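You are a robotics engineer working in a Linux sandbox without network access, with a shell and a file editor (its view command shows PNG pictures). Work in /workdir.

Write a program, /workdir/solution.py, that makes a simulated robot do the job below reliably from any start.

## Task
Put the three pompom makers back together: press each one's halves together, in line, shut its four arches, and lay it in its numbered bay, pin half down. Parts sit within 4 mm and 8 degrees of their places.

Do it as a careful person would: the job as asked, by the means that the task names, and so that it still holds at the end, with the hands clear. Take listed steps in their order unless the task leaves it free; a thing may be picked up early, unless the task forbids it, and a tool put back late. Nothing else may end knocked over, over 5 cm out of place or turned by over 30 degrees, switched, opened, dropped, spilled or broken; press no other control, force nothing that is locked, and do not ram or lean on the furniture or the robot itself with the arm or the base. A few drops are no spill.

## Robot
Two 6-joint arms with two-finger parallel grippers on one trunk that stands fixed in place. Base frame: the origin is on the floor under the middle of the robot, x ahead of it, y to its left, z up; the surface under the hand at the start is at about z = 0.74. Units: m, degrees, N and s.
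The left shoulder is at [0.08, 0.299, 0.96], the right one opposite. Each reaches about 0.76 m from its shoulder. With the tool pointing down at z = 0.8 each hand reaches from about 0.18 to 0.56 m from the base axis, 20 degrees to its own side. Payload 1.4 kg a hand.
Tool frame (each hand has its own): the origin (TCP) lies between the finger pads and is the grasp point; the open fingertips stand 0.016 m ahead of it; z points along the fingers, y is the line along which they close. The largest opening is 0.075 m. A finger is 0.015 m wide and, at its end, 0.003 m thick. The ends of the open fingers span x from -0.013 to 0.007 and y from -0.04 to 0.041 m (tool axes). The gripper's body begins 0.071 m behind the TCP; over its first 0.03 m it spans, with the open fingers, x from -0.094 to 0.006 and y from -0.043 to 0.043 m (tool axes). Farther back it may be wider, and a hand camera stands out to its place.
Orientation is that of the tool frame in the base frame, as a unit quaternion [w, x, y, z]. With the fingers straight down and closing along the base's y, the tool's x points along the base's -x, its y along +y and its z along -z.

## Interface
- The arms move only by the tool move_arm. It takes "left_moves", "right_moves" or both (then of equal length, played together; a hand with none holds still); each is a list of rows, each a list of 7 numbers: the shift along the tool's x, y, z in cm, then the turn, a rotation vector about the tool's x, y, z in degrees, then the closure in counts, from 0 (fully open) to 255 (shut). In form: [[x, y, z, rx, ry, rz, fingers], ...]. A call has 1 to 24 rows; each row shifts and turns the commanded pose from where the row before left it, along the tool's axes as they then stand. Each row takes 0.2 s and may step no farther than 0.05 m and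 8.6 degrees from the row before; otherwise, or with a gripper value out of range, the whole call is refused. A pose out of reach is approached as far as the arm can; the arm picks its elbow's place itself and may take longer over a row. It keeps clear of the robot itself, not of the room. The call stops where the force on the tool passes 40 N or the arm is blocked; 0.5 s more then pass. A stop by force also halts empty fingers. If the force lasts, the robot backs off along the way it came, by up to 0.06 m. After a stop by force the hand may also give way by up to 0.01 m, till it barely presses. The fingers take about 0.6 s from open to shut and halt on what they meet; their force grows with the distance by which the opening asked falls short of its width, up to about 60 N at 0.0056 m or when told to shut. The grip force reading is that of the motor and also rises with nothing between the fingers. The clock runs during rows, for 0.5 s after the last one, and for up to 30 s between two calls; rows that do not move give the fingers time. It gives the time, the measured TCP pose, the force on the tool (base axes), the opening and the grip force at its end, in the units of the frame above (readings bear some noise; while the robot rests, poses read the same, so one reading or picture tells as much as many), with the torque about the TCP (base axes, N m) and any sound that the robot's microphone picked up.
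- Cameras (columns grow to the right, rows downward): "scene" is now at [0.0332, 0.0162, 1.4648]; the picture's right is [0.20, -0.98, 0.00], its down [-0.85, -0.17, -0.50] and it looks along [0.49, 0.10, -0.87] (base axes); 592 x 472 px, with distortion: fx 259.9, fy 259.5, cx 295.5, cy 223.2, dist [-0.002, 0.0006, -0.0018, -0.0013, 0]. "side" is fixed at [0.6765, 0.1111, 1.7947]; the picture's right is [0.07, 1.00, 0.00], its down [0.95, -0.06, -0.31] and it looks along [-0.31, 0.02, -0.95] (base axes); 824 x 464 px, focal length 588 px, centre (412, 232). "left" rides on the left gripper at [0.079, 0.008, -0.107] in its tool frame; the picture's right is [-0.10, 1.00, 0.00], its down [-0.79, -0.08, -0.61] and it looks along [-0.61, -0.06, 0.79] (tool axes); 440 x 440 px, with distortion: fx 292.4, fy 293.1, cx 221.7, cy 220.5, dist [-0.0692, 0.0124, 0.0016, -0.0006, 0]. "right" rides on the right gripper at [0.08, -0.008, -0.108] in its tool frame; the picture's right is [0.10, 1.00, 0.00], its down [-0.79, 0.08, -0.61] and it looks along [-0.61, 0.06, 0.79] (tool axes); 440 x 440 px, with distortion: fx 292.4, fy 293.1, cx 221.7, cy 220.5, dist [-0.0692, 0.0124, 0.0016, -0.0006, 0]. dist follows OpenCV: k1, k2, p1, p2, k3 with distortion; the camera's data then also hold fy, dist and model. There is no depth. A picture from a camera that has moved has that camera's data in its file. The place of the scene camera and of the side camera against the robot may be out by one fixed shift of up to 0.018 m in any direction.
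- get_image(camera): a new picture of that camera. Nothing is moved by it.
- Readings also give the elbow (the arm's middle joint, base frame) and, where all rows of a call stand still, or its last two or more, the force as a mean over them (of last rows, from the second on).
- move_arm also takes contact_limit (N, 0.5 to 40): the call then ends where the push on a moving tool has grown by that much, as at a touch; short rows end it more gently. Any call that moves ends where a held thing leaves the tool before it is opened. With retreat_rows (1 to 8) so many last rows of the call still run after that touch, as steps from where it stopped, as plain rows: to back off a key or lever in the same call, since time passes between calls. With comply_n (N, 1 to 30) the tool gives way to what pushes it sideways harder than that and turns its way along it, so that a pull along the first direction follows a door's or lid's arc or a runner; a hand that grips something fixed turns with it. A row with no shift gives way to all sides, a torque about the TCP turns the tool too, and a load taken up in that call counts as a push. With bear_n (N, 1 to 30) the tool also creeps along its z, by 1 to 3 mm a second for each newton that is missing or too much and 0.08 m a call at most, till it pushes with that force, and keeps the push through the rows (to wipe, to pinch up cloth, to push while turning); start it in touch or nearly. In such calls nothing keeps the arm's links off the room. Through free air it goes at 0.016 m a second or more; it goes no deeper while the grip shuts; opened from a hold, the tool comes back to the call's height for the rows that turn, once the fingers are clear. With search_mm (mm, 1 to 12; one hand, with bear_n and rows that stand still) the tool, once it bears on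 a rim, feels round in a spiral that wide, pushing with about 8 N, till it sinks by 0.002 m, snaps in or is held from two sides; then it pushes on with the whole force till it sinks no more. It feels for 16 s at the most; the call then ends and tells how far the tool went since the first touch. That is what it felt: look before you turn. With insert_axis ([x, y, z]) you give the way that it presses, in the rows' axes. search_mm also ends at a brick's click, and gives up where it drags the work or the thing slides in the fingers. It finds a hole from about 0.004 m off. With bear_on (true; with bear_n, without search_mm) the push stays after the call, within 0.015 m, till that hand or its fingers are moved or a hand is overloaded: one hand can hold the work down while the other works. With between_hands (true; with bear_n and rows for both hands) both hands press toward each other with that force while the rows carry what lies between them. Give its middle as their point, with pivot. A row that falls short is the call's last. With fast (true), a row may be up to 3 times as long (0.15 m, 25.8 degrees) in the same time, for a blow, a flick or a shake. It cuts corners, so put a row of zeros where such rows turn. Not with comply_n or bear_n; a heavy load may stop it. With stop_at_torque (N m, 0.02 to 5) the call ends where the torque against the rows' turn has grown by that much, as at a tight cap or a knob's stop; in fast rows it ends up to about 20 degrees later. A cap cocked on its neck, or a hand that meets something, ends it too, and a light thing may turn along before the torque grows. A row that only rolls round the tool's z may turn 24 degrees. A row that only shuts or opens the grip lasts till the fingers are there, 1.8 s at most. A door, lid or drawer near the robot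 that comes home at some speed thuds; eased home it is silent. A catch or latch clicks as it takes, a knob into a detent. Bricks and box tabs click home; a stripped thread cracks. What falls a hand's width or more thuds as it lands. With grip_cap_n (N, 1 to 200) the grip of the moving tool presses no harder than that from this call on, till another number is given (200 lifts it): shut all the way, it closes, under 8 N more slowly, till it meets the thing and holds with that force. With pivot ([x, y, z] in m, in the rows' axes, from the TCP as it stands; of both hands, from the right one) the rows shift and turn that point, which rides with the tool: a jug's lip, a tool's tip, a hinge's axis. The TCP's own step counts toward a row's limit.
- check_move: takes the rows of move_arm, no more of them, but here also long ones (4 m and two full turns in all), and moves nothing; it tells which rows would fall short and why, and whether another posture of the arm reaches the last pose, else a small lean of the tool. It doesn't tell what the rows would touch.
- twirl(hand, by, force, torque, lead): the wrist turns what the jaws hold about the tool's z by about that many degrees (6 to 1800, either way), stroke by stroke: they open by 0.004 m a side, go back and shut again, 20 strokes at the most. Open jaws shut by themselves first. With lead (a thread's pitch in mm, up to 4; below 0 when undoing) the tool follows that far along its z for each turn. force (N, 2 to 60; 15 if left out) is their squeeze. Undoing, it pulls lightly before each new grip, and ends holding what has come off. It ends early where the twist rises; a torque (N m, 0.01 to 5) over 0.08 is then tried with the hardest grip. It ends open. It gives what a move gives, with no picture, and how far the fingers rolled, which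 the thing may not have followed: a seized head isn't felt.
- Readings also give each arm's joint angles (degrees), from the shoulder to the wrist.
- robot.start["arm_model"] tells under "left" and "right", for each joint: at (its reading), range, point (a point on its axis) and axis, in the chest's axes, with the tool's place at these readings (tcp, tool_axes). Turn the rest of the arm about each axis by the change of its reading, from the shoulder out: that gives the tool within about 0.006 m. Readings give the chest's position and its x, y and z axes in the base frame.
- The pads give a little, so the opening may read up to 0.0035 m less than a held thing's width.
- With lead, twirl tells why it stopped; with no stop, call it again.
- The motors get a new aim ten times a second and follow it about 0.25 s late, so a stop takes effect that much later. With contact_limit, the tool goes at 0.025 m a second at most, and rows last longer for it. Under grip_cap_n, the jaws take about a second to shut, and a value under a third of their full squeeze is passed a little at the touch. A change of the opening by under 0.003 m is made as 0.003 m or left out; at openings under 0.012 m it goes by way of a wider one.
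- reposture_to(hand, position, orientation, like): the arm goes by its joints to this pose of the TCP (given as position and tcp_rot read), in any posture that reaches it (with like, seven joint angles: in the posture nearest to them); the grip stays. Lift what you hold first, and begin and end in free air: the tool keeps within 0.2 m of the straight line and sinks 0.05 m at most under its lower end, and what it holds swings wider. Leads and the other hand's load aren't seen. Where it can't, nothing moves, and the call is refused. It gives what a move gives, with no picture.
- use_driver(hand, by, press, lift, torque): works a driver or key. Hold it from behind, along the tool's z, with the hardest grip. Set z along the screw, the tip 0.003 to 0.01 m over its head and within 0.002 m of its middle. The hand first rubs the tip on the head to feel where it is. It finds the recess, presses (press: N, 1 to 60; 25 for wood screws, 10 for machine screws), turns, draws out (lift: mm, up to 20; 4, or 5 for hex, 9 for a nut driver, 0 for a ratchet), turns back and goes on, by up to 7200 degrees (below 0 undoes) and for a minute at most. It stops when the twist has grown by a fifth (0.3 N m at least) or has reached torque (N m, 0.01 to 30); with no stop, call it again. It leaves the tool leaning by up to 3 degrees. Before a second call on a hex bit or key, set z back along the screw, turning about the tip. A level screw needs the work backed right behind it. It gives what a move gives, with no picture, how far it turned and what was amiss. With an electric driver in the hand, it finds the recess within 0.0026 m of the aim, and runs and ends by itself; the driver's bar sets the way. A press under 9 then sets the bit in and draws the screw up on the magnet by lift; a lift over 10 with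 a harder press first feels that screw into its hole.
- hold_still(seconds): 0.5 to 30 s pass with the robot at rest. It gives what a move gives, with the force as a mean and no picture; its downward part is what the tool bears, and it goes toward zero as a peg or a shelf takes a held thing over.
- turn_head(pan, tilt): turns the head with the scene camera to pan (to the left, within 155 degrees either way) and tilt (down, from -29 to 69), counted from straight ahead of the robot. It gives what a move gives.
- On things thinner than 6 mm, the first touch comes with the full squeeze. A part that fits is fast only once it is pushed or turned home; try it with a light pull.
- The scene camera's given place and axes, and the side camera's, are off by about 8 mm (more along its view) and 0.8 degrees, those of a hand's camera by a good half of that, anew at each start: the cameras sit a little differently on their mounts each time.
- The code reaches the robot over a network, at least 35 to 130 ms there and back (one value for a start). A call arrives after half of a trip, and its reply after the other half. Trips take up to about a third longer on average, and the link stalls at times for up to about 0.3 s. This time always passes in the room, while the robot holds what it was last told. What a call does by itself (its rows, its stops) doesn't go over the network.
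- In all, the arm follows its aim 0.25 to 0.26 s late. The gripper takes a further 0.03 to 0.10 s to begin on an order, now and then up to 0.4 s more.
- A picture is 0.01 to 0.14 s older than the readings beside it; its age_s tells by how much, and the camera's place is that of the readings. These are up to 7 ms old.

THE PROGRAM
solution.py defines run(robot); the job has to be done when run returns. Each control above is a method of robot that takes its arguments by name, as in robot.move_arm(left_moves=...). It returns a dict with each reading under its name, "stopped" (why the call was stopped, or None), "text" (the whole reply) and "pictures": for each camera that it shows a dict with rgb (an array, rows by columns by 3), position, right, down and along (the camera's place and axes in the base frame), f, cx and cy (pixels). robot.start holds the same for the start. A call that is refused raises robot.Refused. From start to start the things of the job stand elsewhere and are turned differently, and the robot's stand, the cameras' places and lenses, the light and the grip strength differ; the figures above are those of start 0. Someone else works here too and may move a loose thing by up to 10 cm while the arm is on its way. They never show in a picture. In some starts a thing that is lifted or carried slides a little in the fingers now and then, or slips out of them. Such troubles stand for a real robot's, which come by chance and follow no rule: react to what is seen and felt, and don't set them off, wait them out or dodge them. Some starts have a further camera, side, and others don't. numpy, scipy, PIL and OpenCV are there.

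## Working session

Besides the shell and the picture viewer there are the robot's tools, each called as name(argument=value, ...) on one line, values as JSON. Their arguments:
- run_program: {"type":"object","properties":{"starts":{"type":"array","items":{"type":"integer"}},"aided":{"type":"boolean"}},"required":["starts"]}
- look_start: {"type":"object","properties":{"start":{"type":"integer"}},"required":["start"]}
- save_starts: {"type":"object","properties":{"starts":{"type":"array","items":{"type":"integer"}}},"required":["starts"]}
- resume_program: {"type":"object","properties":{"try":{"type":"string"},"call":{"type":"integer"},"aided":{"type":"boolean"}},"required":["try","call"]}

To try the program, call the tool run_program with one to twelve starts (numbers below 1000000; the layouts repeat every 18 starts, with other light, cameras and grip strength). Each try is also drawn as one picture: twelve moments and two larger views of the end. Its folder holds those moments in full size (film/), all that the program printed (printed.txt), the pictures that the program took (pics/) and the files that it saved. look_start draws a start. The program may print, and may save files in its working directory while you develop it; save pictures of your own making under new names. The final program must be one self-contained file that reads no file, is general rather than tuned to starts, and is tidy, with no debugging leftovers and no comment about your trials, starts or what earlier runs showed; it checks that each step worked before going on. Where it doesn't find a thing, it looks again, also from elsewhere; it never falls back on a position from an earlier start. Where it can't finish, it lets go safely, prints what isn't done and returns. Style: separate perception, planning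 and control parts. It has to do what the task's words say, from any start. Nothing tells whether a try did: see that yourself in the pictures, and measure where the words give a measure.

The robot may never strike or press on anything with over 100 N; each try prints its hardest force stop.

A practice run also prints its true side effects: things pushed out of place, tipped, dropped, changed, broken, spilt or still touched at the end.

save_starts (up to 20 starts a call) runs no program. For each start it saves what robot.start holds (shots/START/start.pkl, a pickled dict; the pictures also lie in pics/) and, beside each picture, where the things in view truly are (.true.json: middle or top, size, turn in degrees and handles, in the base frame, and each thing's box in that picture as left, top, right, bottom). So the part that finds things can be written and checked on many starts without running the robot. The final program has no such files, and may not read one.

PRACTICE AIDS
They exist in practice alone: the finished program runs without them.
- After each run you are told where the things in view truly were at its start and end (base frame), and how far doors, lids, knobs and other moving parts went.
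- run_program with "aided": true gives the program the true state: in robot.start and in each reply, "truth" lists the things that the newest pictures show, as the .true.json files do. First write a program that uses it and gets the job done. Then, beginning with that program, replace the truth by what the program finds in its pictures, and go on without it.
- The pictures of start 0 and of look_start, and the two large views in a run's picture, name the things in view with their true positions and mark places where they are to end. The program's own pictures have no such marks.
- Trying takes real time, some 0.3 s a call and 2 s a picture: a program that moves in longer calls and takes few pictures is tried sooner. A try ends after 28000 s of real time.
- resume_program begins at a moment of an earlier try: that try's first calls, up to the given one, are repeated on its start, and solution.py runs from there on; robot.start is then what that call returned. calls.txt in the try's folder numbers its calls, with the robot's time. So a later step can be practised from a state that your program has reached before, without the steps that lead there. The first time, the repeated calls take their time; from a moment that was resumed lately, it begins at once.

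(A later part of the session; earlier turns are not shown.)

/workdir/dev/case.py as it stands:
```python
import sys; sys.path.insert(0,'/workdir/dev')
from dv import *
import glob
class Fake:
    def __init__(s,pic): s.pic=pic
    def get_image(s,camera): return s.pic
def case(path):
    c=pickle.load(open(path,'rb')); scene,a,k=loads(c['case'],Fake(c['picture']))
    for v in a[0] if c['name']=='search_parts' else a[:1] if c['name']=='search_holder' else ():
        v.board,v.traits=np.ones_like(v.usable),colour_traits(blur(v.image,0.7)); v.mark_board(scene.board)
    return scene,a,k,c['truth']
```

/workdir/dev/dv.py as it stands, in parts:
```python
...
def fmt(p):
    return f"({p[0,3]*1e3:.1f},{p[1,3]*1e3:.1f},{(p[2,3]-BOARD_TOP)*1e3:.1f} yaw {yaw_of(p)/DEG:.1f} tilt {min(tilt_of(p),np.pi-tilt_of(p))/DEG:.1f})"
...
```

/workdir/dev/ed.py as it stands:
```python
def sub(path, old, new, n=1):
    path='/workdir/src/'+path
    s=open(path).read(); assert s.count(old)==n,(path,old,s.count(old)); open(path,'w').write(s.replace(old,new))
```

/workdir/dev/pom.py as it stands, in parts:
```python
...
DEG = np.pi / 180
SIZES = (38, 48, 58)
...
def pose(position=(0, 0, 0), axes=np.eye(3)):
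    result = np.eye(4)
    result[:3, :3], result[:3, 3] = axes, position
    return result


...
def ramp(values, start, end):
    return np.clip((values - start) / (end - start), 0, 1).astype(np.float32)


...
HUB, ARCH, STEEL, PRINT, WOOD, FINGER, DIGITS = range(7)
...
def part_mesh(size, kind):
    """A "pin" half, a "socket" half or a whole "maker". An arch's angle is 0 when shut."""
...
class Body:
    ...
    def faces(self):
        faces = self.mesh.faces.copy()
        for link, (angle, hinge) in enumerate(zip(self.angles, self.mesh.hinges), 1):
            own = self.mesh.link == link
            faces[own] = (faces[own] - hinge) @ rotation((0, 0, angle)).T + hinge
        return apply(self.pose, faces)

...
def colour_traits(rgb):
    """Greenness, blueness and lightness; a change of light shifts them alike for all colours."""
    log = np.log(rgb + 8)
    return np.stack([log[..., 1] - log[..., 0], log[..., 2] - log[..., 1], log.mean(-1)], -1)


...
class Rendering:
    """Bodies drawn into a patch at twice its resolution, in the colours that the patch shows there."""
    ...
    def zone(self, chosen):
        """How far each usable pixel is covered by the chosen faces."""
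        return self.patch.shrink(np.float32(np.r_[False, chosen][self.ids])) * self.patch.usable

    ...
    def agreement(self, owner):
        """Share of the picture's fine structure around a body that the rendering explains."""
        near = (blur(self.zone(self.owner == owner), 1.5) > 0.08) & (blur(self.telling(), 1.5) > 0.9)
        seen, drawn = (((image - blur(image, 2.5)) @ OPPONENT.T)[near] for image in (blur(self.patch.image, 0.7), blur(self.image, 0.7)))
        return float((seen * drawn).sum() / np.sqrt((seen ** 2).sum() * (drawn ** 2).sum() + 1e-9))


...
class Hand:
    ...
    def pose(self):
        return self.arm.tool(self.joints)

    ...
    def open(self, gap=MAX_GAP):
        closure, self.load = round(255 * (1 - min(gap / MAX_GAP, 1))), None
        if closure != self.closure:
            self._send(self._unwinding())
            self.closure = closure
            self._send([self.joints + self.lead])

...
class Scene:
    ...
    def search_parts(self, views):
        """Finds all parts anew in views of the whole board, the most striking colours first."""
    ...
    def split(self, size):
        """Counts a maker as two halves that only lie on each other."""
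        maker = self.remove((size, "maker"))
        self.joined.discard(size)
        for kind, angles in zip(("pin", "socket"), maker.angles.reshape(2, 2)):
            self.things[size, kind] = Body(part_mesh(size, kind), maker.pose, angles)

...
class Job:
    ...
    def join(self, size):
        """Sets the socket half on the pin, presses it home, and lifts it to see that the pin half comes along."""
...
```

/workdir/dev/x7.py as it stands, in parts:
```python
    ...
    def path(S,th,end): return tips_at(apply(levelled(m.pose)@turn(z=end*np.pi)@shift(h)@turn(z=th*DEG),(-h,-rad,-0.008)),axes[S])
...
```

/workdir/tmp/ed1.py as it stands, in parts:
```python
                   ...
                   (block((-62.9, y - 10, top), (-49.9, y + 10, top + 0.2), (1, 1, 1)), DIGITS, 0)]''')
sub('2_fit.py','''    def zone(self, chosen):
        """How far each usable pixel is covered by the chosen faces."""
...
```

```bash
cd /workdir; ls shots | tr '\n' ' '; python - <<'EOF'
import json,glob,numpy as np
for d in sorted(glob.glob('shots/*'),key=lambda s:int(s.split('/')[-1]))[:40]:
    f=glob.glob(d+'/pics/*scene.true.json')+glob.glob(d+'/*scene.true.json')
    t=json.load(open(f[0]))
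    t=t if isinstance(t,list) else t.get('things',t)
    T={x['name']:x for x in t} if isinstance(t,list) else t
    b=np.array(T['work board']['centre'][:2])
    print(d.split('/')[-1],b,' '.join(f"{np.round((np.array(v['centre'][:2])-b)*1e3).astype(int)}" for k,v in T.items() if ' half' in k))
EOF
grep -A7 SURVEY runs/030_start146/log.txt | cut -c1-150 | head -60
```

```text
0 1 10 11 12 13 14 15 16 17 18 19 2 20 21 22 23 24 25 26 27 28 29 3 30 31 32 33 34 35 4 5 6 7 8 9 0 [0.436 0.07 ] [ 14 274] [  41 -240]
1 [ 0.436 -0.08 ] [-41 259] [ -42 -383]
2 [ 0.386 -0.08 ] [  4 286] [ -47 -288]
#19 t=45 SURVEY (61.6s) 114 fits [0.94, 0.84, 0.85, 0.8, 0.8, 0.89, 0.76, 0.76, 0.77, 0.77, 0.87, 0.95, 0.84, 0.84, 0.97, 0.88, 0.86, 0.96, 0.72, 0.6,
#19 t=45     H (482.8,-83.3,-0.1 yaw -0.4 tilt 0.2) [] lm4 chi 0.8/0.5 err [ 2.76 -0.32 -0.06] -0 tt0
#19 t=45     p58 (391.9,206.3,17.2 yaw 173.1 tilt 0.8) [168. 170.] lm1 chi 1.3/0.0 err [1.86 0.29 1.21] -1 tt0
#19 t=45     s58 (339.4,-371.2,1.1 yaw 7.7 tilt 2.4) [171. 169.] lm1 chi 2.0/0.0 err [ 0.02 -3.2   1.08] -1 tt0
#19 t=45     p48 (412.2,299.1,16.4 yaw 17.9 tilt 0.3) [170. 169.] lm1 chi 0.5/0.0 err [3.2  0.14 0.36] -0 tt0
#19 t=45     s48 (304.4,-107.6,-0.1 yaw 58.9 tilt 0.2) [170. 168.] lm1 chi 0.3/0.0 err [ 2.37  0.39 -0.06] -0 tt0
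#19 t=45     p38 (377.3,117.0,12.3 yaw 15.3 tilt 0.2) [172. 168.] lm1 chi 1.4/0.0 err [ 7.28  1.   -3.69] -1 tt0
#19 t=45     s38 (555.3,90.8,12.0 yaw 89.4 tilt 3.8) [ -4. 165.] lm1 chi 1.4/0.0 err [175.62 616.84  14.02] -36 tt5
--
#223 t=456 SURVEY (3.5s) 6 fits [0.95, 0.89, 0.71, 0.71, 0.87, 0.97]
#223 t=456     H (481.9,-84.1,0.4 yaw -0.5 tilt 0.2) [] lm10 chi 0.5/1.1 err [ 1.9  -1.09  0.42] -0 tt0
#223 t=456     p58 (392.7,206.9,17.4 yaw 173.1 tilt 0.3) [168. 170.] lm2 chi 0.9/0.4 err [2.72 0.58 1.44] -1 tt0
#223 t=456     s58 (337.9,-371.3,-0.4 yaw 7.8 tilt 3.4) [170. 169.] lm2 chi 2.5/0.3 err [-1.42 -3.28 -0.37] -1 tt0
#223 t=456     p38 (380.0,116.4,9.0 yaw 15.1 tilt 0.8) [172. 168.] lm2 chi 2.3/0.3 err [ 9.97  0.42 -6.96] -1 tt0
#223 t=456     s38 (564.0,83.9,7.0 yaw 87.6 tilt 5.5) [ -5. 165.] lm1 chi 1.4/0.0 err [184.37 609.87   8.99] -37 tt5
#223 t=456     m48 (491.3,-72.5,21.5 yaw 178.7 tilt 0.3) [-1. -0. -0.  0.] -- err [ 2.3  -1.52 -2.47] -0 tt0
#223 t=456 BENCH 38 (3.9s) 8.5 (315.5,-16.0,16.0 yaw -70.0 tilt 0.0) ()
--
#384 t=756 SURVEY (3.3s) 6 fits [0.91, 0.72, 0.72, 0.82, 0.73, 0.97]
#384 t=756     H (482.6,-83.5,0.4 yaw -0.6 tilt 0.1) [] lm16 chi 0.3/1.0 err [ 2.57 -0.53  0.4 ] -1 tt0
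#384 t=756     s38 (569.9,82.5,1.6 yaw 87.3 tilt 7.4) [ -5. 163.] lm1 chi 1.4/0.0 err [190.21 608.53   3.6 ] -38 tt5
#384 t=756     m48 (491.8,-72.8,21.5 yaw 178.2 tilt 0.2) [-1. -0.  0.  1.] -- err [ 2.83 -1.75 -2.47] -1 tt0
#384 t=756     p38 (430.5,293.4,13.3 yaw -30.0 tilt 0.2) [172. 168.] lm2 chi 1.0/0.2 err [ 8.45  1.05 -2.68] -1 tt0
#384 t=756     m58 (491.7,-149.6,23.8 yaw 179.0 tilt 0.4) [-1.  0. -0.  1.] -- err [ 1.74 -2.96 -0.24] -2 tt0
#384 t=756 BENCH 38 (4.1s) 8.1 (328.0,84.0,16.0 yaw -70.0 tilt 0.0) ()
#384 t=756 ROUTE p38 (0.1s) left cost 0.1 pitch 0 head -80 True (430.5,293.4,13.3 yaw -30.0 tilt 0.2) -> (328.0,84.0,16.0 yaw -70.0 tilt 0.0)
--
#428 t=853 SURVEY (3.1s) 5 fits [0.93, 0.68, 0.68, 0.89, 0.96]
#428 t=853     H (482.9,-85.1,1.4 yaw -0.8 tilt 1.4) [] lm20 chi 2.1/0.6 err [ 2.9  -2.08  1.43] -1 tt0
#428 t=853     s38 (569.1,84.3,2.7 yaw 86.6 tilt 7.9) [ -6. 162.] -- err [189.44 610.27   4.7 ] -38 tt5
#428 t=853     m48 (491.9,-73.3,22.5 yaw 178.4 tilt 1.5) [-1.  0.  1.  1.] -- err [ 2.95 -2.28 -1.45] -1 tt0
#428 t=853     m58 (490.4,-150.6,25.5 yaw 179.0 tilt 1.4) [-1.  0. -0.  0.] -- err [ 0.4  -3.92  1.47] -2 tt0
#428 t=853     p38 (329.8,86.6,13.3 yaw -69.9 tilt 0.7) [172. 167.] lm2 chi 1.4/0.8 err [ 6.83  0.63 -2.73] -1 tt0
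#428 t=853 BENCH 38 (5.5s) 6.7 (329.8,86.6,13.3 yaw -69.9 tilt 0.0) ()
#428 t=853 ROUTE s38 (2.5s) left cost 11.7 pitch 35 head -150 False (569.1,84.3,2.7 yaw 86.6 tilt 7.9) -> (353.0,-216.0,0.0 yaw 90.0 tilt 0.0)
--
#449 t=918 SURVEY (9.0s) 22 fits [0.93, 0.7, 0.69, 0.84, 0.96, 0.96, 0.79, 0.82, 0.83, 0.82, 0.61, 0.72, 0.54, 0.71, 0.54, 0.61, 0.58, 0.53, 0.75, 0.7
#449 t=918     H (479.5,-87.3,3.1 yaw -1.0 tilt 0.9) [] lm24 chi 2.0/0.8 err [-0.47 -4.32  3.1 ] -1 tt0
#449 t=918     s38 (378.1,-529.9,-4.6 yaw 124.1 tilt 5.6) [166. 173.] -- err [-1.61 -3.94 -2.63] -1 tt5
#449 t=918     m48 (489.4,-71.9,23.4 yaw 177.5 tilt 2.8) [-0.  0.  1.  1.] -- err [ 0.43 -0.95 -0.61] -2 tt0
#449 t=918     m58 (487.4,-152.3,27.1 yaw 178.9 tilt 1.3) [-1. -1. -1.  0.] -- err [-2.57 -5.6   3.11] -2 tt0
#449 t=918     p38 (329.5,85.8,12.9 yaw -70.5 tilt 0.9) [172. 168.] lm3 chi 1.5/0.3 err [ 6.48 -0.21 -3.07] -1 tt0
#449 t=918 BENCH 38 (3.3s) 0.9 (329.5,85.8,12.9 yaw -70.5 tilt 0.0) ()
#449 t=918 ROUTE s38 (0.1s) right cost 0.5 pitch 0 head -165 True (378.1,-529.9,-4.6 yaw 124.1 tilt 5.6) -> (329.5,85.8,12.9 yaw 109.5 tilt 0.0)
--
#580 t=1201 SURVEY (2.2s) 5 fits [0.93, 0.81, 0.82, 0.82, 0.82]
#580 t=1201     H (480.7,-85.4,0.7 yaw -0.7 tilt 0.9) [] lm26 chi 1.4/0.4 err [ 0.75 -2.42  0.69] -1 tt0
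#580 t=1201     m48 (491.7,-73.3,22.3 yaw 177.7 tilt 1.7) [-0.  0.  1.  1.] -- err [ 2.69 -2.31 -1.71] -1 tt0
#580 t=1201     m58 (489.1,-149.9,24.4 yaw 180.0 tilt 0.7) [-1. -0. -1.  1.] -- err [-0.88 -3.23  0.36] -1 tt0
#580 t=1201     m38 (492.5,-11.2,23.2 yaw -1.5 tilt 0.8) [ 1. -1.  0.  1.] -- err [ 2.49 -2.18 -0.76] 0 tt0
#584 t=1211 !!! The 38 mm maker lies shut in its bay.
#584 t=1211 !!! The 48 mm maker lies shut in its bay.
#584 t=1211 !!! The 58 mm maker lies shut in its bay.Traceback (most recent call last):
  File "<stdin>", line 7, in <module>
KeyError: 'work board'
```

View /workdir/runs/030_start146/s019.jpg

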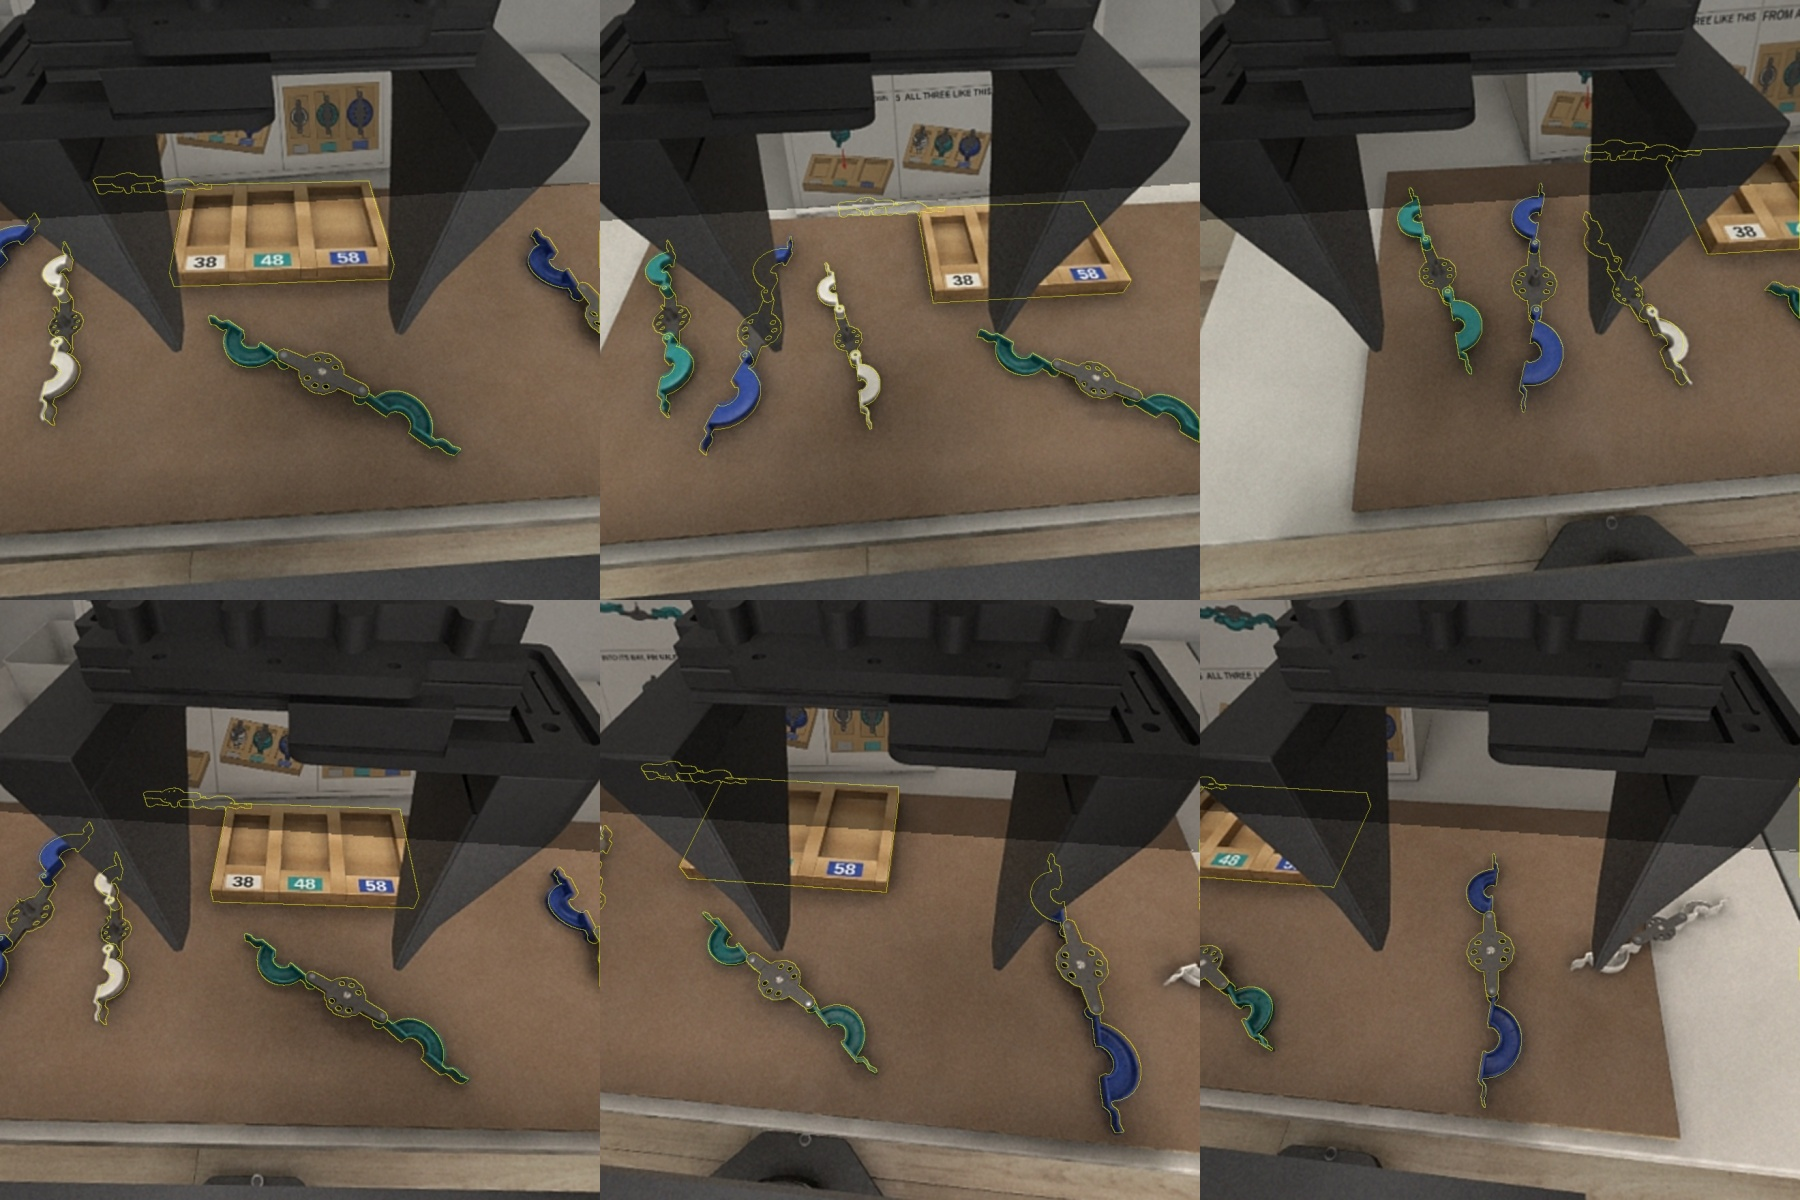

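```bash
cd /workdir; cat dev/dv.py | head -80; cat > dev/t11.py <<'EOF'
"""Contrast of every fit against its filled-in background, in saved cases."""
from case import *
import glob,pom
out=[]; cur={}
_ag=Rendering.agreement
def ag(self,owner):
    a=_ag(self,owner); b=self.bodies[owner]
    kinds={id(part_mesh(s,k)):(s,k) for s in SIZES for k in ('pin','socket','maker')}
    name=kinds.get(id(b.mesh)) or next(((s,k) for s in SIZES for k in ('pin','socket','maker') if part_mesh(s,k).faces.shape==b.mesh.faces.shape and np.allclose(part_mesh(s,k).faces,b.mesh.faces)),None)
    if name and a>0.5:
        d=colour_traits(self.patch.image)-colour_traits(self.background.clip(0)); n=np.linalg.norm(d*(1,1,0.5),axis=2)
        z=self.zone(self.owner==owner)>0.5; h=self.zone((self.owner==owner)&(self.material==HUB))>0.5
        tr=cur['tr']; far=min([np.linalg.norm(np.array(v['centre'][:2])-b.pose[:2,3]) for k,v in tr.items() if k.endswith(f'half{name[0]}')] or [9])
        if z.any(): out.append((name,cur['kind'],a,float(n[z].mean()),float(np.median(n[z])),float(np.median(n[h])) if h.any() else 9,int(z.sum()),far*1e3,cur['f']))
    return a
Rendering.agreement=ag
import time; t0=time.time()
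files=[f for d in sorted(glob.glob('/workdir/runs/'+sys.argv[1])) for f in sorted(glob.glob(d+'/c*.pkl'))]
first=[f for f in files if any(k in f for k in ('152/c046','143/c080','146/c019','146/c223','146/c449'))]
for i,f in enumerate(first+[f for j,f in enumerate(files) if f not in first and j%int(sys.argv[3])==0]):
    kind=f.split('/')[-1][5:-4]
    if kind in('see_fingers','search_holder'): continue
    if time.time()-t0>500: print('stopped at',f); break
    s,a,k,tr=case(f); cur.update(tr=tr,kind=kind,f=f.split('start')[1][:8])
    try: getattr(s,kind)(*a,**k)
    except Setback: pass
pickle.dump(out,open(f'/workdir/tmp/t11_{sys.argv[2]}.pkl','wb'))
EOF
cd dev; export OMP_NUM_THREADS=1; (timeout 570 python t11.py '029*' a 2 & timeout 570 python t11.py '030*' b 3; wait) 2>&1 | tail -5
python - <<'EOF'
import pickle,numpy as np
R=pickle.load(open('/workdir/tmp/t11_a.pkl','rb'))+pickle.load(open('/workdir/tmp/t11_b.pkl','rb'))
print(len(R))
for kind in sorted({r[1] for r in R}):
    for lab,sel,sg in (('true',lambda r:r[7]<15,1),('false',lambda r:r[7]>=15 and r[2]>0.62,-1)):
        rs=sorted([r for r in R if r[1]==kind and sel(r)],key=lambda r:sg*r[3]); print(kind,lab,len(rs))
        for r in rs[:6]: print('   ',r[0],np.round(r[2:6],2),r[6],round(r[7]),r[8])
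EOF
```

```text
"""Development helpers (not part of the solution)."""
import os,sys,pickle,time
os.environ.setdefault('OMP_NUM_THREADS','1'); os.environ.setdefault('OPENBLAS_NUM_THREADS','1')
import numpy as np, cv2
import pom
from pom import *
np.set_printoptions(precision=2, suppress=True, linewidth=170)
class Rec:
    def __init__(s,robot,verbose=False):
        s._r=robot; s.start=robot.start; s.Refused=robot.Refused; s.n=0; s.last=robot.start; s.truth={}; s.f=open('calls_full.txt','w'); s.note(robot.start)
    def note(s,rep):
        if isinstance(rep,dict):
            for t in rep.get('truth',None) or []:
                k=t['name']+(str(int(round(t['size'][0]*1000-31))) if 'half' in t['name'] else '')
                s.truth[k]=t
    def __getattr__(s,name):
        f=getattr(s._r,name)
        def call(**kw):
            rep=f(**kw); s.n+=1; s.note(rep)
            if name!='get_image': s.last=rep
            else: s.picture=rep
            o={k:(len(v) if k.endswith('moves') else v) for k,v in kw.items()}
            txt=rep.get('text','')
            s.f.write(f"#{s.n} {name} {o} stopped={rep.get('stopped')}\n   {txt if name!='get_image' else ''}\n"); s.f.flush()
            if rep.get('stopped'): print('  !! call',s.n,'stopped:',rep['stopped'])
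            return rep
        return call
def fmt(p):
    return f"({p[0,3]*1e3:.1f},{p[1,3]*1e3:.1f},{(p[2,3]-BOARD_TOP)*1e3:.1f} yaw {yaw_of(p)/DEG:.1f} tilt {min(tilt_of(p),np.pi-tilt_of(p))/DEG:.1f})"
def fd(d): return f"[{d[0]*1e3:.1f} {d[1]*1e3:.1f} {d[2]*1e3:.1f} | {d[3]/DEG:.1f} {d[4]/DEG:.1f} {d[5]/DEG:.1f}]"
def overlay(view,bodies,name):
    im=view.image.copy()*(0.6+0.4*view.usable[...,None]); im=cv2.resize(im,None,fx=2,fy=2,interpolation=cv2.INTER_CUBIC).clip(0,255)
    faces=np.concatenate([b.faces() for b in bodies]); lab=np.concatenate([b.mesh.link+10*i+1 for i,b in enumerate(bodies)])
    px,dep=view.project(faces); ok=dep.min(1)>0.02
    ids,_=rasterise((px[ok]+0.5)*2-0.5,dep[ok],im.shape[1],im.shape[0]); L=np.r_[lab[ok],0][ids]
    e=(L!=np.roll(L,1,0))|(L!=np.roll(L,1,1)); im[e]=0.4*im[e]+0.6*np.array((255,255,0))
    cv2.imwrite(name,np.uint8(im)[::-1,::-1,::-1])
MESHES={id(part_mesh(z,k)):(z,k) for z in SIZES for k in ('pin','socket','maker')}; MESHES[id(holder_mesh())]=HOLDER
def _img(a,scale): return np.float32(a)/scale
class _P(pickle.Pickler):
    def persistent_id(s,o): return 'robot' if isinstance(o,Rec) else MESHES.get(id(o))
    def reducer_override(s,o):
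        if isinstance(o,np.ndarray) and o.dtype==np.float32 and o.size>100000: return _img,(np.uint8(o+0.5),1)
        return NotImplemented
def dumps(o):
    import io; f=io.BytesIO(); _P(f).dump(o); return f.getvalue()
def loads(b,rec):
    import io
    class U(pickle.Unpickler):
        def persistent_load(s,i): return rec if i=='robot' else holder_mesh() if i==HOLDER else part_mesh(*i)
    return U(io.BytesIO(b)).load()
def load_state(path,rec):
    n,state=loads(open(path,'rb').read(),rec); rec.n=n
    return state
COL={38:'white',48:'teal',58:'blue'}
def true_half(tr,size,kind):
    lv='lower' if kind=='pin' else 'upper'; t=tr[f'{kind} half{size}']
    pv=[tr[f'{COL[size]} {w} {lv} arch']['pivot'] for w in ('first','second')]
    c=np.mean([t['centre'][:2],pv[0][:2],pv[1][:2]],0); z=t['centre'][2]+(0.003 if kind=='pin' else -0.008)
    return np.r_[c,z],t['yaw']
def true_rel(tr,size):
    a,ya=true_half(tr,size,'pin'); b,yb=true_half(tr,size,'socket')
    return np.r_[(b-a)*1e3,(yb-ya+90)%180-90]
1151
locate true 253
    (38, 'maker') [0.8  0.17 0.15 0.25] 3432 4 143/c614
    (38, 'socket') [0.79 0.19 0.2  0.22] 7343 3 129/c025
    (38, 'maker') [0.81 0.19 0.17 0.28] 3257 3 143/c733
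    (38, 'socket') [0.8  0.19 0.18 0.18] 4960 6 138/c062
    (38, 'maker') [0.75 0.2  0.19 0.22] 6931 3 143/c759
    (38, 'maker') [0.7  0.2  0.19 0.22] 6777 6 143/c759
locate false 26
    (48, 'pin') [0.9  0.67 0.77 0.23] 9799 19 140/c240
    (48, 'maker') [0.84 0.64 0.66 0.22] 8888 20 149/c357
    (48, 'maker') [0.83 0.59 0.6  0.2 ] 11225 18 149/c330
    (48, 'pin') [0.92 0.58 0.67 0.2 ] 6867 19 149/c308
    (58, 'pin') [0.89 0.56 0.68 0.19] 12389 16 149/c459
    (58, 'pin') [0.89 0.55 0.67 0.18] 13109 21 149/c442
search_parts true 292
    (38, 'pin') [0.5  0.13 0.13 0.16] 927 8 129/c020
    (38, 'socket') [0.56 0.14 0.1  0.18] 2286 15 143/c121
    (38, 'maker') [0.81 0.15 0.14 0.14] 530 9 143/c376
    (38, 'maker') [0.81 0.15 0.14 0.14] 526 9 143/c376
    (38, 'pin') [0.61 0.15 0.14 0.12] 2270 2 143/c121
    (38, 'maker') [0.93 0.16 0.14 0.21] 473 6 134/c524
search_parts false 176
    (48, 'pin') [0.95 0.65 0.74 0.23] 1702 23 140/c019
    (48, 'pin') [0.95 0.64 0.71 0.23] 1618 21 140/c235
    (48, 'pin') [0.95 0.63 0.7  0.23] 1410 31 143/c018
    (48, 'socket') [0.83 0.6  0.72 0.13] 1874 15 155/c019
    (48, 'socket') [0.81 0.59 0.71 0.11] 1634 22 140/c019
    (48, 'socket') [0.81 0.59 0.7  0.11] 1637 22 140/c019
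see_load true 98
    (38, 'maker') [0.72 0.16 0.12 0.19] 5643 5 134/c326
    (38, 'maker') [0.78 0.19 0.13 0.2 ] 6108 4 134/c326
    (38, 'socket') [0.62 0.2  0.19 0.22] 9415 5 138/c073
    (38, 'maker') [0.79 0.2  0.15 0.17] 6887 5 152/c349
    (38, 'socket') [0.62 0.2  0.19 0.22] 9437 5 138/c073
    (38, 'maker') [0.67 0.24 0.19 0.33] 7799 4 138/c188
see_load false 8
    (48, 'maker') [0.79 0.71 0.66 0.41] 10635 17 149/c403
    (48, 'pin') [0.89 0.69 0.74 0.42] 13958 24 149/c278
    (58, 'pin') [0.88 0.61 0.69 0.27] 16152 16 140/c420
    (58, 'socket') [0.74 0.44 0.32 0.23] 13320 16 149/c522
    (58, 'socket') [0.74 0.44 0.32 0.23] 13326 16 149/c522
    (38, 'maker') [0.76 0.35 0.34 0.34] 7882 16 149/c235
see_over true 245
    (38, 'pin') [0.63 0.14 0.12 0.12] 3197 3 143/c082
    (38, 'pin') [0.65 0.14 0.12 0.13] 3077 2 143/c082
    (38, 'pin') [0.72 0.18 0.17 0.16] 1501 5 138/c087
    (38, 'pin') [0.73 0.18 0.17 0.17] 1462 4 138/c105
    (38, 'pin') [0.71 0.18 0.17 0.17] 1512 5 138/c087
    (38, 'pin') [0.7  0.19 0.19 0.19] 1608 6 138/c095
see_over false 14
    (48, 'maker') [0.73 0.67 0.58 0.4 ] 10621 16 149/c413
    (48, 'maker') [0.73 0.67 0.58 0.4 ] 10653 16 149/c413
    (58, 'maker') [0.78 0.59 0.6  0.25] 17003 18 149/c606
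    (58, 'maker') [0.78 0.59 0.6  0.26] 17012 18 149/c606
    (58, 'pin') [0.69 0.37 0.27 0.18] 2625 16 149/c530
    (58, 'pin') [0.71 0.36 0.24 0.17] 2408 16 149/c530
still_lies true 0
still_lies false 2
    (38, 'pin') [0.8  0.02 0.01 0.02] 2501 51 143/c092
    (38, 'pin') [0.71 0.02 0.01 0.01] 4952 50 143/c079
```

```bash
cd /workdir; python - <<'EOF'
import pickle,numpy as np
R=pickle.load(open('/workdir/tmp/t11_a.pkl','rb'))+pickle.load(open('/workdir/tmp/t11_b.pkl','rb'))
for kind in sorted({r[1] for r in R}):
    rs=sorted([r for r in R if r[1]==kind and r[7]>=33 and r[2]>0.62],key=lambda r:-r[2]); print(kind,len(rs))
    for r in rs[:45]: print('   ',r[0],np.round(r[2:6],2),r[6],round(r[7]),r[8])
print([ (r[0],np.round(r[2:6],2),round(r[7]),r[8]) for r in R if r[8].startswith(('146/c019','146/c449')) and r[0]==(38,'socket') and r[7]<15])
print([ (r[0],np.round(r[2:6],2),round(r[7]),r[8]) for r in R if r[8].startswith(('143/c080','152/c046'))])
EOF
```

```text
locate 3
    (48, 'pin') [0.86 0.01 0.01 0.01] 7257 76 152/c046
    (48, 'pin') [0.85 0.02 0.02 0.02] 4732 71 152/c046
    (38, 'pin') [0.83 0.06 0.02 0.02] 4211 47 143/c080
search_parts 110
    (38, 'pin') [0.96 0.14 0.03 0.02] 1124 47 146/c019
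    (38, 'pin') [0.96 0.17 0.03 0.02] 791 52 146/c019
    (38, 'maker') [0.93 0.04 0.02 0.01] 595 445 143/c121
    (38, 'pin') [0.92 0.03 0.01 0.01] 598 270 143/c121
    (38, 'socket') [0.91 0.04 0.03 0.05] 443 268 143/c121
    (38, 'pin') [0.9  0.03 0.01 0.01] 682 415 143/c121
    (38, 'pin') [0.89 0.03 0.02 0.01] 645 439 143/c121
    (38, 'socket') [0.88 0.15 0.13 0.12] 158 247 146/c428
    (38, 'socket') [0.87 0.03 0.02 0.02] 588 443 143/c121
    (38, 'socket') [0.87 0.14 0.03 0.02] 1020 61 146/c019
    (38, 'socket') [0.87 0.16 0.03 0.03] 816 63 146/c019
    (38, 'socket') [0.87 0.03 0.01 0.02] 635 256 143/c121
    (58, 'socket') [0.87 0.51 0.62 0.13] 1933 33 143/c018
    (38, 'socket') [0.87 0.13 0.12 0.06] 360 196 146/c223
    (38, 'socket') [0.87 0.16 0.05 0.03] 1011 38 146/c019
    (38, 'pin') [0.86 0.06 0.05 0.05] 531 279 143/c121
    (38, 'socket') [0.86 0.14 0.03 0.02] 1032 57 146/c019
    (38, 'socket') [0.86 0.03 0.01 0.01] 691 429 143/c121
    (38, 'pin') [0.86 0.26 0.23 0.14] 549 64 146/c019
    (38, 'pin') [0.86 0.26 0.23 0.14] 549 64 146/c019
    (38, 'maker') [0.85 0.03 0.01 0.01] 833 458 143/c121
    (38, 'pin') [0.85 0.26 0.23 0.14] 545 65 146/c019
    (38, 'pin') [0.85 0.26 0.23 0.14] 545 65 146/c019
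    (38, 'pin') [0.85 0.05 0.01 0.01] 617 415 143/c121
    (38, 'socket') [0.85 0.05 0.03 0.02] 619 438 143/c121
    (38, 'pin') [0.85 0.03 0.02 0.01] 582 438 143/c121
    (38, 'pin') [0.84 0.03 0.02 0.02] 607 435 143/c121
    (38, 'socket') [0.84 0.02 0.01 0.01] 557 266 143/c121
    (38, 'socket') [0.84 0.11 0.07 0.04] 182 250 146/c449
    (38, 'socket') [0.84 0.09 0.02 0.01] 773 440 143/c121
    (38, 'socket') [0.83 0.03 0.01 0.01] 599 417 143/c121
    (38, 'pin') [0.83 0.05 0.02 0.01] 612 413 143/c121
    (38, 'socket') [0.83 0.03 0.02 0.03] 596 443 143/c121
    (38, 'maker') [0.83 0.14 0.03 0.03] 1096 71 146/c019
    (38, 'socket') [0.83 0.07 0.03 0.02] 512 441 143/c121
    (38, 'maker') [0.83 0.22 0.25 0.25] 863 283 143/c121
    (38, 'maker') [0.83 0.22 0.25 0.25] 861 282 143/c121
    (38, 'pin') [0.82 0.04 0.01 0.01] 513 436 143/c121
    (38, 'socket') [0.82 0.17 0.06 0.03] 1078 36 146/c019
    (38, 'pin') [0.82 0.23 0.18 0.07] 1027 50 146/c019
    (38, 'pin') [0.82 0.05 0.01 0.02] 450 410 143/c121
    (38, 'pin') [0.81 0.23 0.18 0.07] 1023 49 146/c019
    (38, 'pin') [0.8  0.17 0.15 0.18] 491 278 143/c121
    (38, 'maker') [0.8  0.11 0.03 0.02] 1550 60 146/c019
    (38, 'pin') [0.8  0.17 0.15 0.19] 490 278 143/c121
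see_load 0
see_over 0
still_lies 2
    (38, 'pin') [0.8  0.02 0.01 0.02] 2501 51 143/c092
    (38, 'pin') [0.71 0.02 0.01 0.01] 4952 50 143/c079
[((38, 'socket'), array([0.88, 0.34, 0.4 , 0.15]), 15, '146/c019'), ((38, 'socket'), array([0.72, 0.26, 0.25, 0.23]), 12, '146/c019'), ((38, 'socket'), array([0.83, 0.26, 0.23, 0.21]), 7, '146/c019'), ((38, 'socket'), array([0.82, 0.27, 0.24, 0.21]), 5, '146/c019'), ((38, 'socket'), array([0.88, 0.34, 0.4 , 0.15]), 15, '146/c019'), ((38, 'socket'), array([0.81, 0.24, 0.16, 0.06]), 10, '146/c019'), ((38, 'socket'), array([0.64, 0.24, 0.23, 0.21]), 13, '146/c019'), ((38, 'socket'), array([0.66, 0.23, 0.22, 0.22]), 7, '146/c019'), ((38, 'socket'), array([0.85, 0.29, 0.27, 0.11]), 13, '146/c019'), ((38, 'socket'), array([0.79, 0.27, 0.26, 0.06]), 9, '146/c449'), ((38, 'socket'), array([0.82, 0.3 , 0.32, 0.07]), 9, '146/c449'), ((38, 'socket'), array([0.83, 0.24, 0.24, 0.25]), 4, '146/c449'), ((38, 'socket'), array([0.82, 0.22, 0.23, 0.25]), 4, '146/c449')]
[((38, 'pin'), array([0.83, 0.06, 0.02, 0.02]), 47, '143/c080'), ((38, 'socket'), array([0.69, 0.28, 0.24, 0.23]), 5, '143/c080'), ((48, 'pin'), array([0.86, 0.01, 0.01, 0.01]), 76, '152/c046'), ((48, 'pin'), array([0.85, 0.02, 0.02, 0.02]), 71, '152/c046')]
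```

```bash
cd /workdir; cat dev/ed.py; python - <<'EOF'
import sys; sys.path.insert(0,'dev')
from ed import sub
sub('2_fit.py','''        return float((seen * drawn).sum() / np.sqrt((seen ** 2).sum() * (drawn ** 2).sum() + 1e-9))
''','''        return float((seen * drawn).sum() / np.sqrt((seen ** 2).sum() * (drawn ** 2).sum() + 1e-9)) * self.presence(owner)

    def presence(self, owner):
        """0 for a part that has merely taken on the colours of the ground around it, 1 for one that stands out."""
        own = self.zone(self.owner == owner) > 0.5
        if not len(self.bodies[owner].angles) or not own.any():
            return float(own.any())
        contrast = (colour_traits(self.patch.image[own]) - colour_traits(self.background[own])) * (1, 1, 0.5)
        return float(ramp(np.median(np.linalg.norm(contrast, axis=1)), 0.03, 0.1))
''')
EOF
python dev/build.py; cat > dev/t12.py <<'EOF'
from case import *
import pom
_s=pom.sight
def sight(top,name,guess,*a,**k):
    r=_s(top,name,guess,*a,**k)
    if name[0]==38: print('   ',name,fmt(guess.pose),(guess.angles/DEG).round(),'->',r and (round(r.fit.agreement,2),fmt(r.fit.body.pose),(r.fit.body.angles/DEG).round()))
    return r
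pom.sight=sight
for f in sys.argv[1:]:
    s,a,k,tr=case(f'/workdir/runs/{f}_search_parts.pkl'); t=time.time(); s.search_parts(*a); print(f,round(time.time()-t),fmt(s.board),{n:fmt(b.pose) for n,b in s.things.items() if n[0]==38})
EOF
cd dev; export OMP_NUM_THREADS=1; python t12.py 030_start146/c019 030_start146/c223 030_start143/c121
```

```text
def sub(path, old, new, n=1):
    path='/workdir/src/'+path
    s=open(path).read(); assert s.count(old)==n,(path,old,s.count(old)); open(path,'w').write(s.replace(old,new))
    (38, 'pin') (374.0,118.0,16.0 yaw 15.0 tilt 0.0) [169. 169.] -> (0.97, '(376.1,117.0,11.7 yaw 15.4 tilt 0.1)', array([172., 168.]))
    (38, 'socket') (374.0,118.0,0.0 yaw 15.0 tilt 0.0) [169. 169.] -> (0.88, '(384.6,117.6,-9.5 yaw 16.3 tilt 4.6)', array([171., 167.]))
    (38, 'pin') (354.0,104.0,16.0 yaw 20.0 tilt 0.0) [169.   0.] -> (0.97, '(375.9,117.6,13.6 yaw 15.3 tilt 0.7)', array([172., 168.]))
    (38, 'socket') (354.0,104.0,0.0 yaw 20.0 tilt 0.0) [169.   0.] -> (0.88, '(385.5,117.6,-10.8 yaw 16.4 tilt 5.3)', array([171., 166.]))
    (38, 'pin') (430.0,130.0,16.0 yaw 10.0 tilt 0.0) [0. 0.] -> None
    (38, 'socket') (430.0,130.0,0.0 yaw 10.0 tilt 0.0) [0. 0.] -> None
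    (38, 'pin') (552.0,100.0,16.0 yaw 90.0 tilt 0.0) [  0. 169.] -> None
    (38, 'socket') (552.0,100.0,0.0 yaw 90.0 tilt 0.0) [  0. 169.] -> (0.78, '(554.3,91.0,11.0 yaw 89.6 tilt 3.9)', array([ -4., 165.]))
    (38, 'pin') (566.0,40.0,16.0 yaw 100.0 tilt 0.0) [169.   0.] -> (0.66, '(569.3,40.7,21.0 yaw 98.6 tilt 1.6)', array([165.,  -1.]))
    (38, 'socket') (566.0,40.0,0.0 yaw 100.0 tilt 0.0) [169.   0.] -> None
    (38, 'pin') (320.0,104.0,16.0 yaw 10.0 tilt 0.0) [0. 0.] -> None
    (38, 'socket') (320.0,104.0,0.0 yaw 10.0 tilt 0.0) [0. 0.] -> None
    (38, 'maker') (374.0,118.0,16.0 yaw 15.0 tilt 0.0) [170. 170. 170. 170.] -> None
    (38, 'pin') (374.0,118.0,16.0 yaw 15.0 tilt 0.0) [170. 170.] -> (0.97, '(376.4,117.0,11.3 yaw 15.4 tilt 0.1)', array([172., 168.]))
    (38, 'socket') (374.0,118.0,0.0 yaw 15.0 tilt 0.0) [170. 170.] -> (0.88, '(384.7,117.6,-9.5 yaw 16.3 tilt 4.6)', array([171., 167.]))
    (38, 'maker') (356.0,102.0,16.0 yaw 30.0 tilt 0.0) [160. 100. 160. 100.] -> None
    (38, 'pin') (356.0,102.0,16.0 yaw 30.0 tilt 0.0) [160. 100.] -> (0.85, '(372.6,108.8,12.9 yaw 30.5 tilt 6.8)', array([157., 122.]))
    (38, 'socket') (356.0,102.0,0.0 yaw 30.0 tilt 0.0) [160. 100.] -> (0.66, '(376.7,114.5,-7.4 yaw 24.5 tilt 12.6)', array([157., 103.]))
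    (38, 'maker') (430.0,130.0,16.0 yaw 10.0 tilt 0.0) [0. 0. 0. 0.] -> None
    (38, 'pin') (430.0,130.0,16.0 yaw 10.0 tilt 0.0) [0. 0.] -> None
    (38, 'socket') (430.0,130.0,0.0 yaw 10.0 tilt 0.0) [0. 0.] -> None
    (38, 'maker') (418.0,102.0,16.0 yaw 125.0 tilt 0.0) [ 60. 100.  60. 100.] -> None
    (38, 'pin') (418.0,102.0,16.0 yaw 125.0 tilt 0.0) [ 60. 100.] -> None
    (38, 'socket') (418.0,102.0,0.0 yaw 125.0 tilt 0.0) [ 60. 100.] -> None
    (38, 'maker') (396.0,128.0,16.0 yaw 35.0 tilt 0.0) [110. 130. 110. 130.] -> None
    (38, 'pin') (396.0,128.0,16.0 yaw 35.0 tilt 0.0) [110. 130.] -> (0.85, '(380.2,128.2,7.6 yaw 26.6 tilt 4.6)', array([131., 153.]))
    (38, 'socket') (396.0,128.0,0.0 yaw 35.0 tilt 0.0) [110. 130.] -> None
    (38, 'maker') (390.0,100.0,16.0 yaw 65.0 tilt 0.0) [120.  50. 120.  50.] -> None
    (38, 'pin') (390.0,100.0,16.0 yaw 65.0 tilt 0.0) [120.  50.] -> None
    (38, 'socket') (390.0,100.0,0.0 yaw 65.0 tilt 0.0) [120.  50.] -> None
030_start146/c019 32 (378.0,-66.0,0.0 yaw 0.0 tilt 0.0) {(38, 'pin'): '(377.1,117.0,12.6 yaw 15.3 tilt 0.2)', (38, 'socket'): '(555.3,90.8,12.0 yaw 89.5 tilt 3.8)'}
    (38, 'pin') (377.3,117.0,16.0 yaw 15.3 tilt 0.2) [172. 168.] -> (0.97, '(379.5,116.5,8.4 yaw 15.1 tilt 0.7)', array([172., 168.]))
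    (38, 'socket') (555.3,90.8,0.0 yaw 89.4 tilt 3.8) [ -4. 165.] -> (0.87, '(563.6,83.9,6.4 yaw 87.6 tilt 5.6)', array([ -5., 165.]))
030_start146/c223 2 (378.0,-66.0,0.0 yaw 0.0 tilt 0.0) {(38, 'pin'): '(379.9,116.4,9.1 yaw 15.1 tilt 0.8)', (38, 'socket'): '(564.0,83.7,7.0 yaw 87.6 tilt 5.6)'}Traceback (most recent call last):
  File "/workdir/dev/t12.py", line 10, in <module>
    s,a,k,tr=case(f'/workdir/runs/{f}_search_parts.pkl'); t=time.time(); s.search_parts(*a); print(f,round(time.time()-t),fmt(s.board),{n:fmt(b.pose) for n,b in s.things.items() if n[0]==38})
             ~~~~^^^^^^^^^^^^^^^^^^^^^^^^^^^^^^^^^^^^^^^
  File "/workdir/dev/case.py", line 8, in case
    c=pickle.load(open(path,'rb')); scene,a,k=loads(c['case'],Fake(c['picture']))
                  ~~~~^^^^^^^^^^^
FileNotFoundError: [Errno 2] No such file or directory: '/workdir/runs/030_start143/c121_search_parts.pkl'
```

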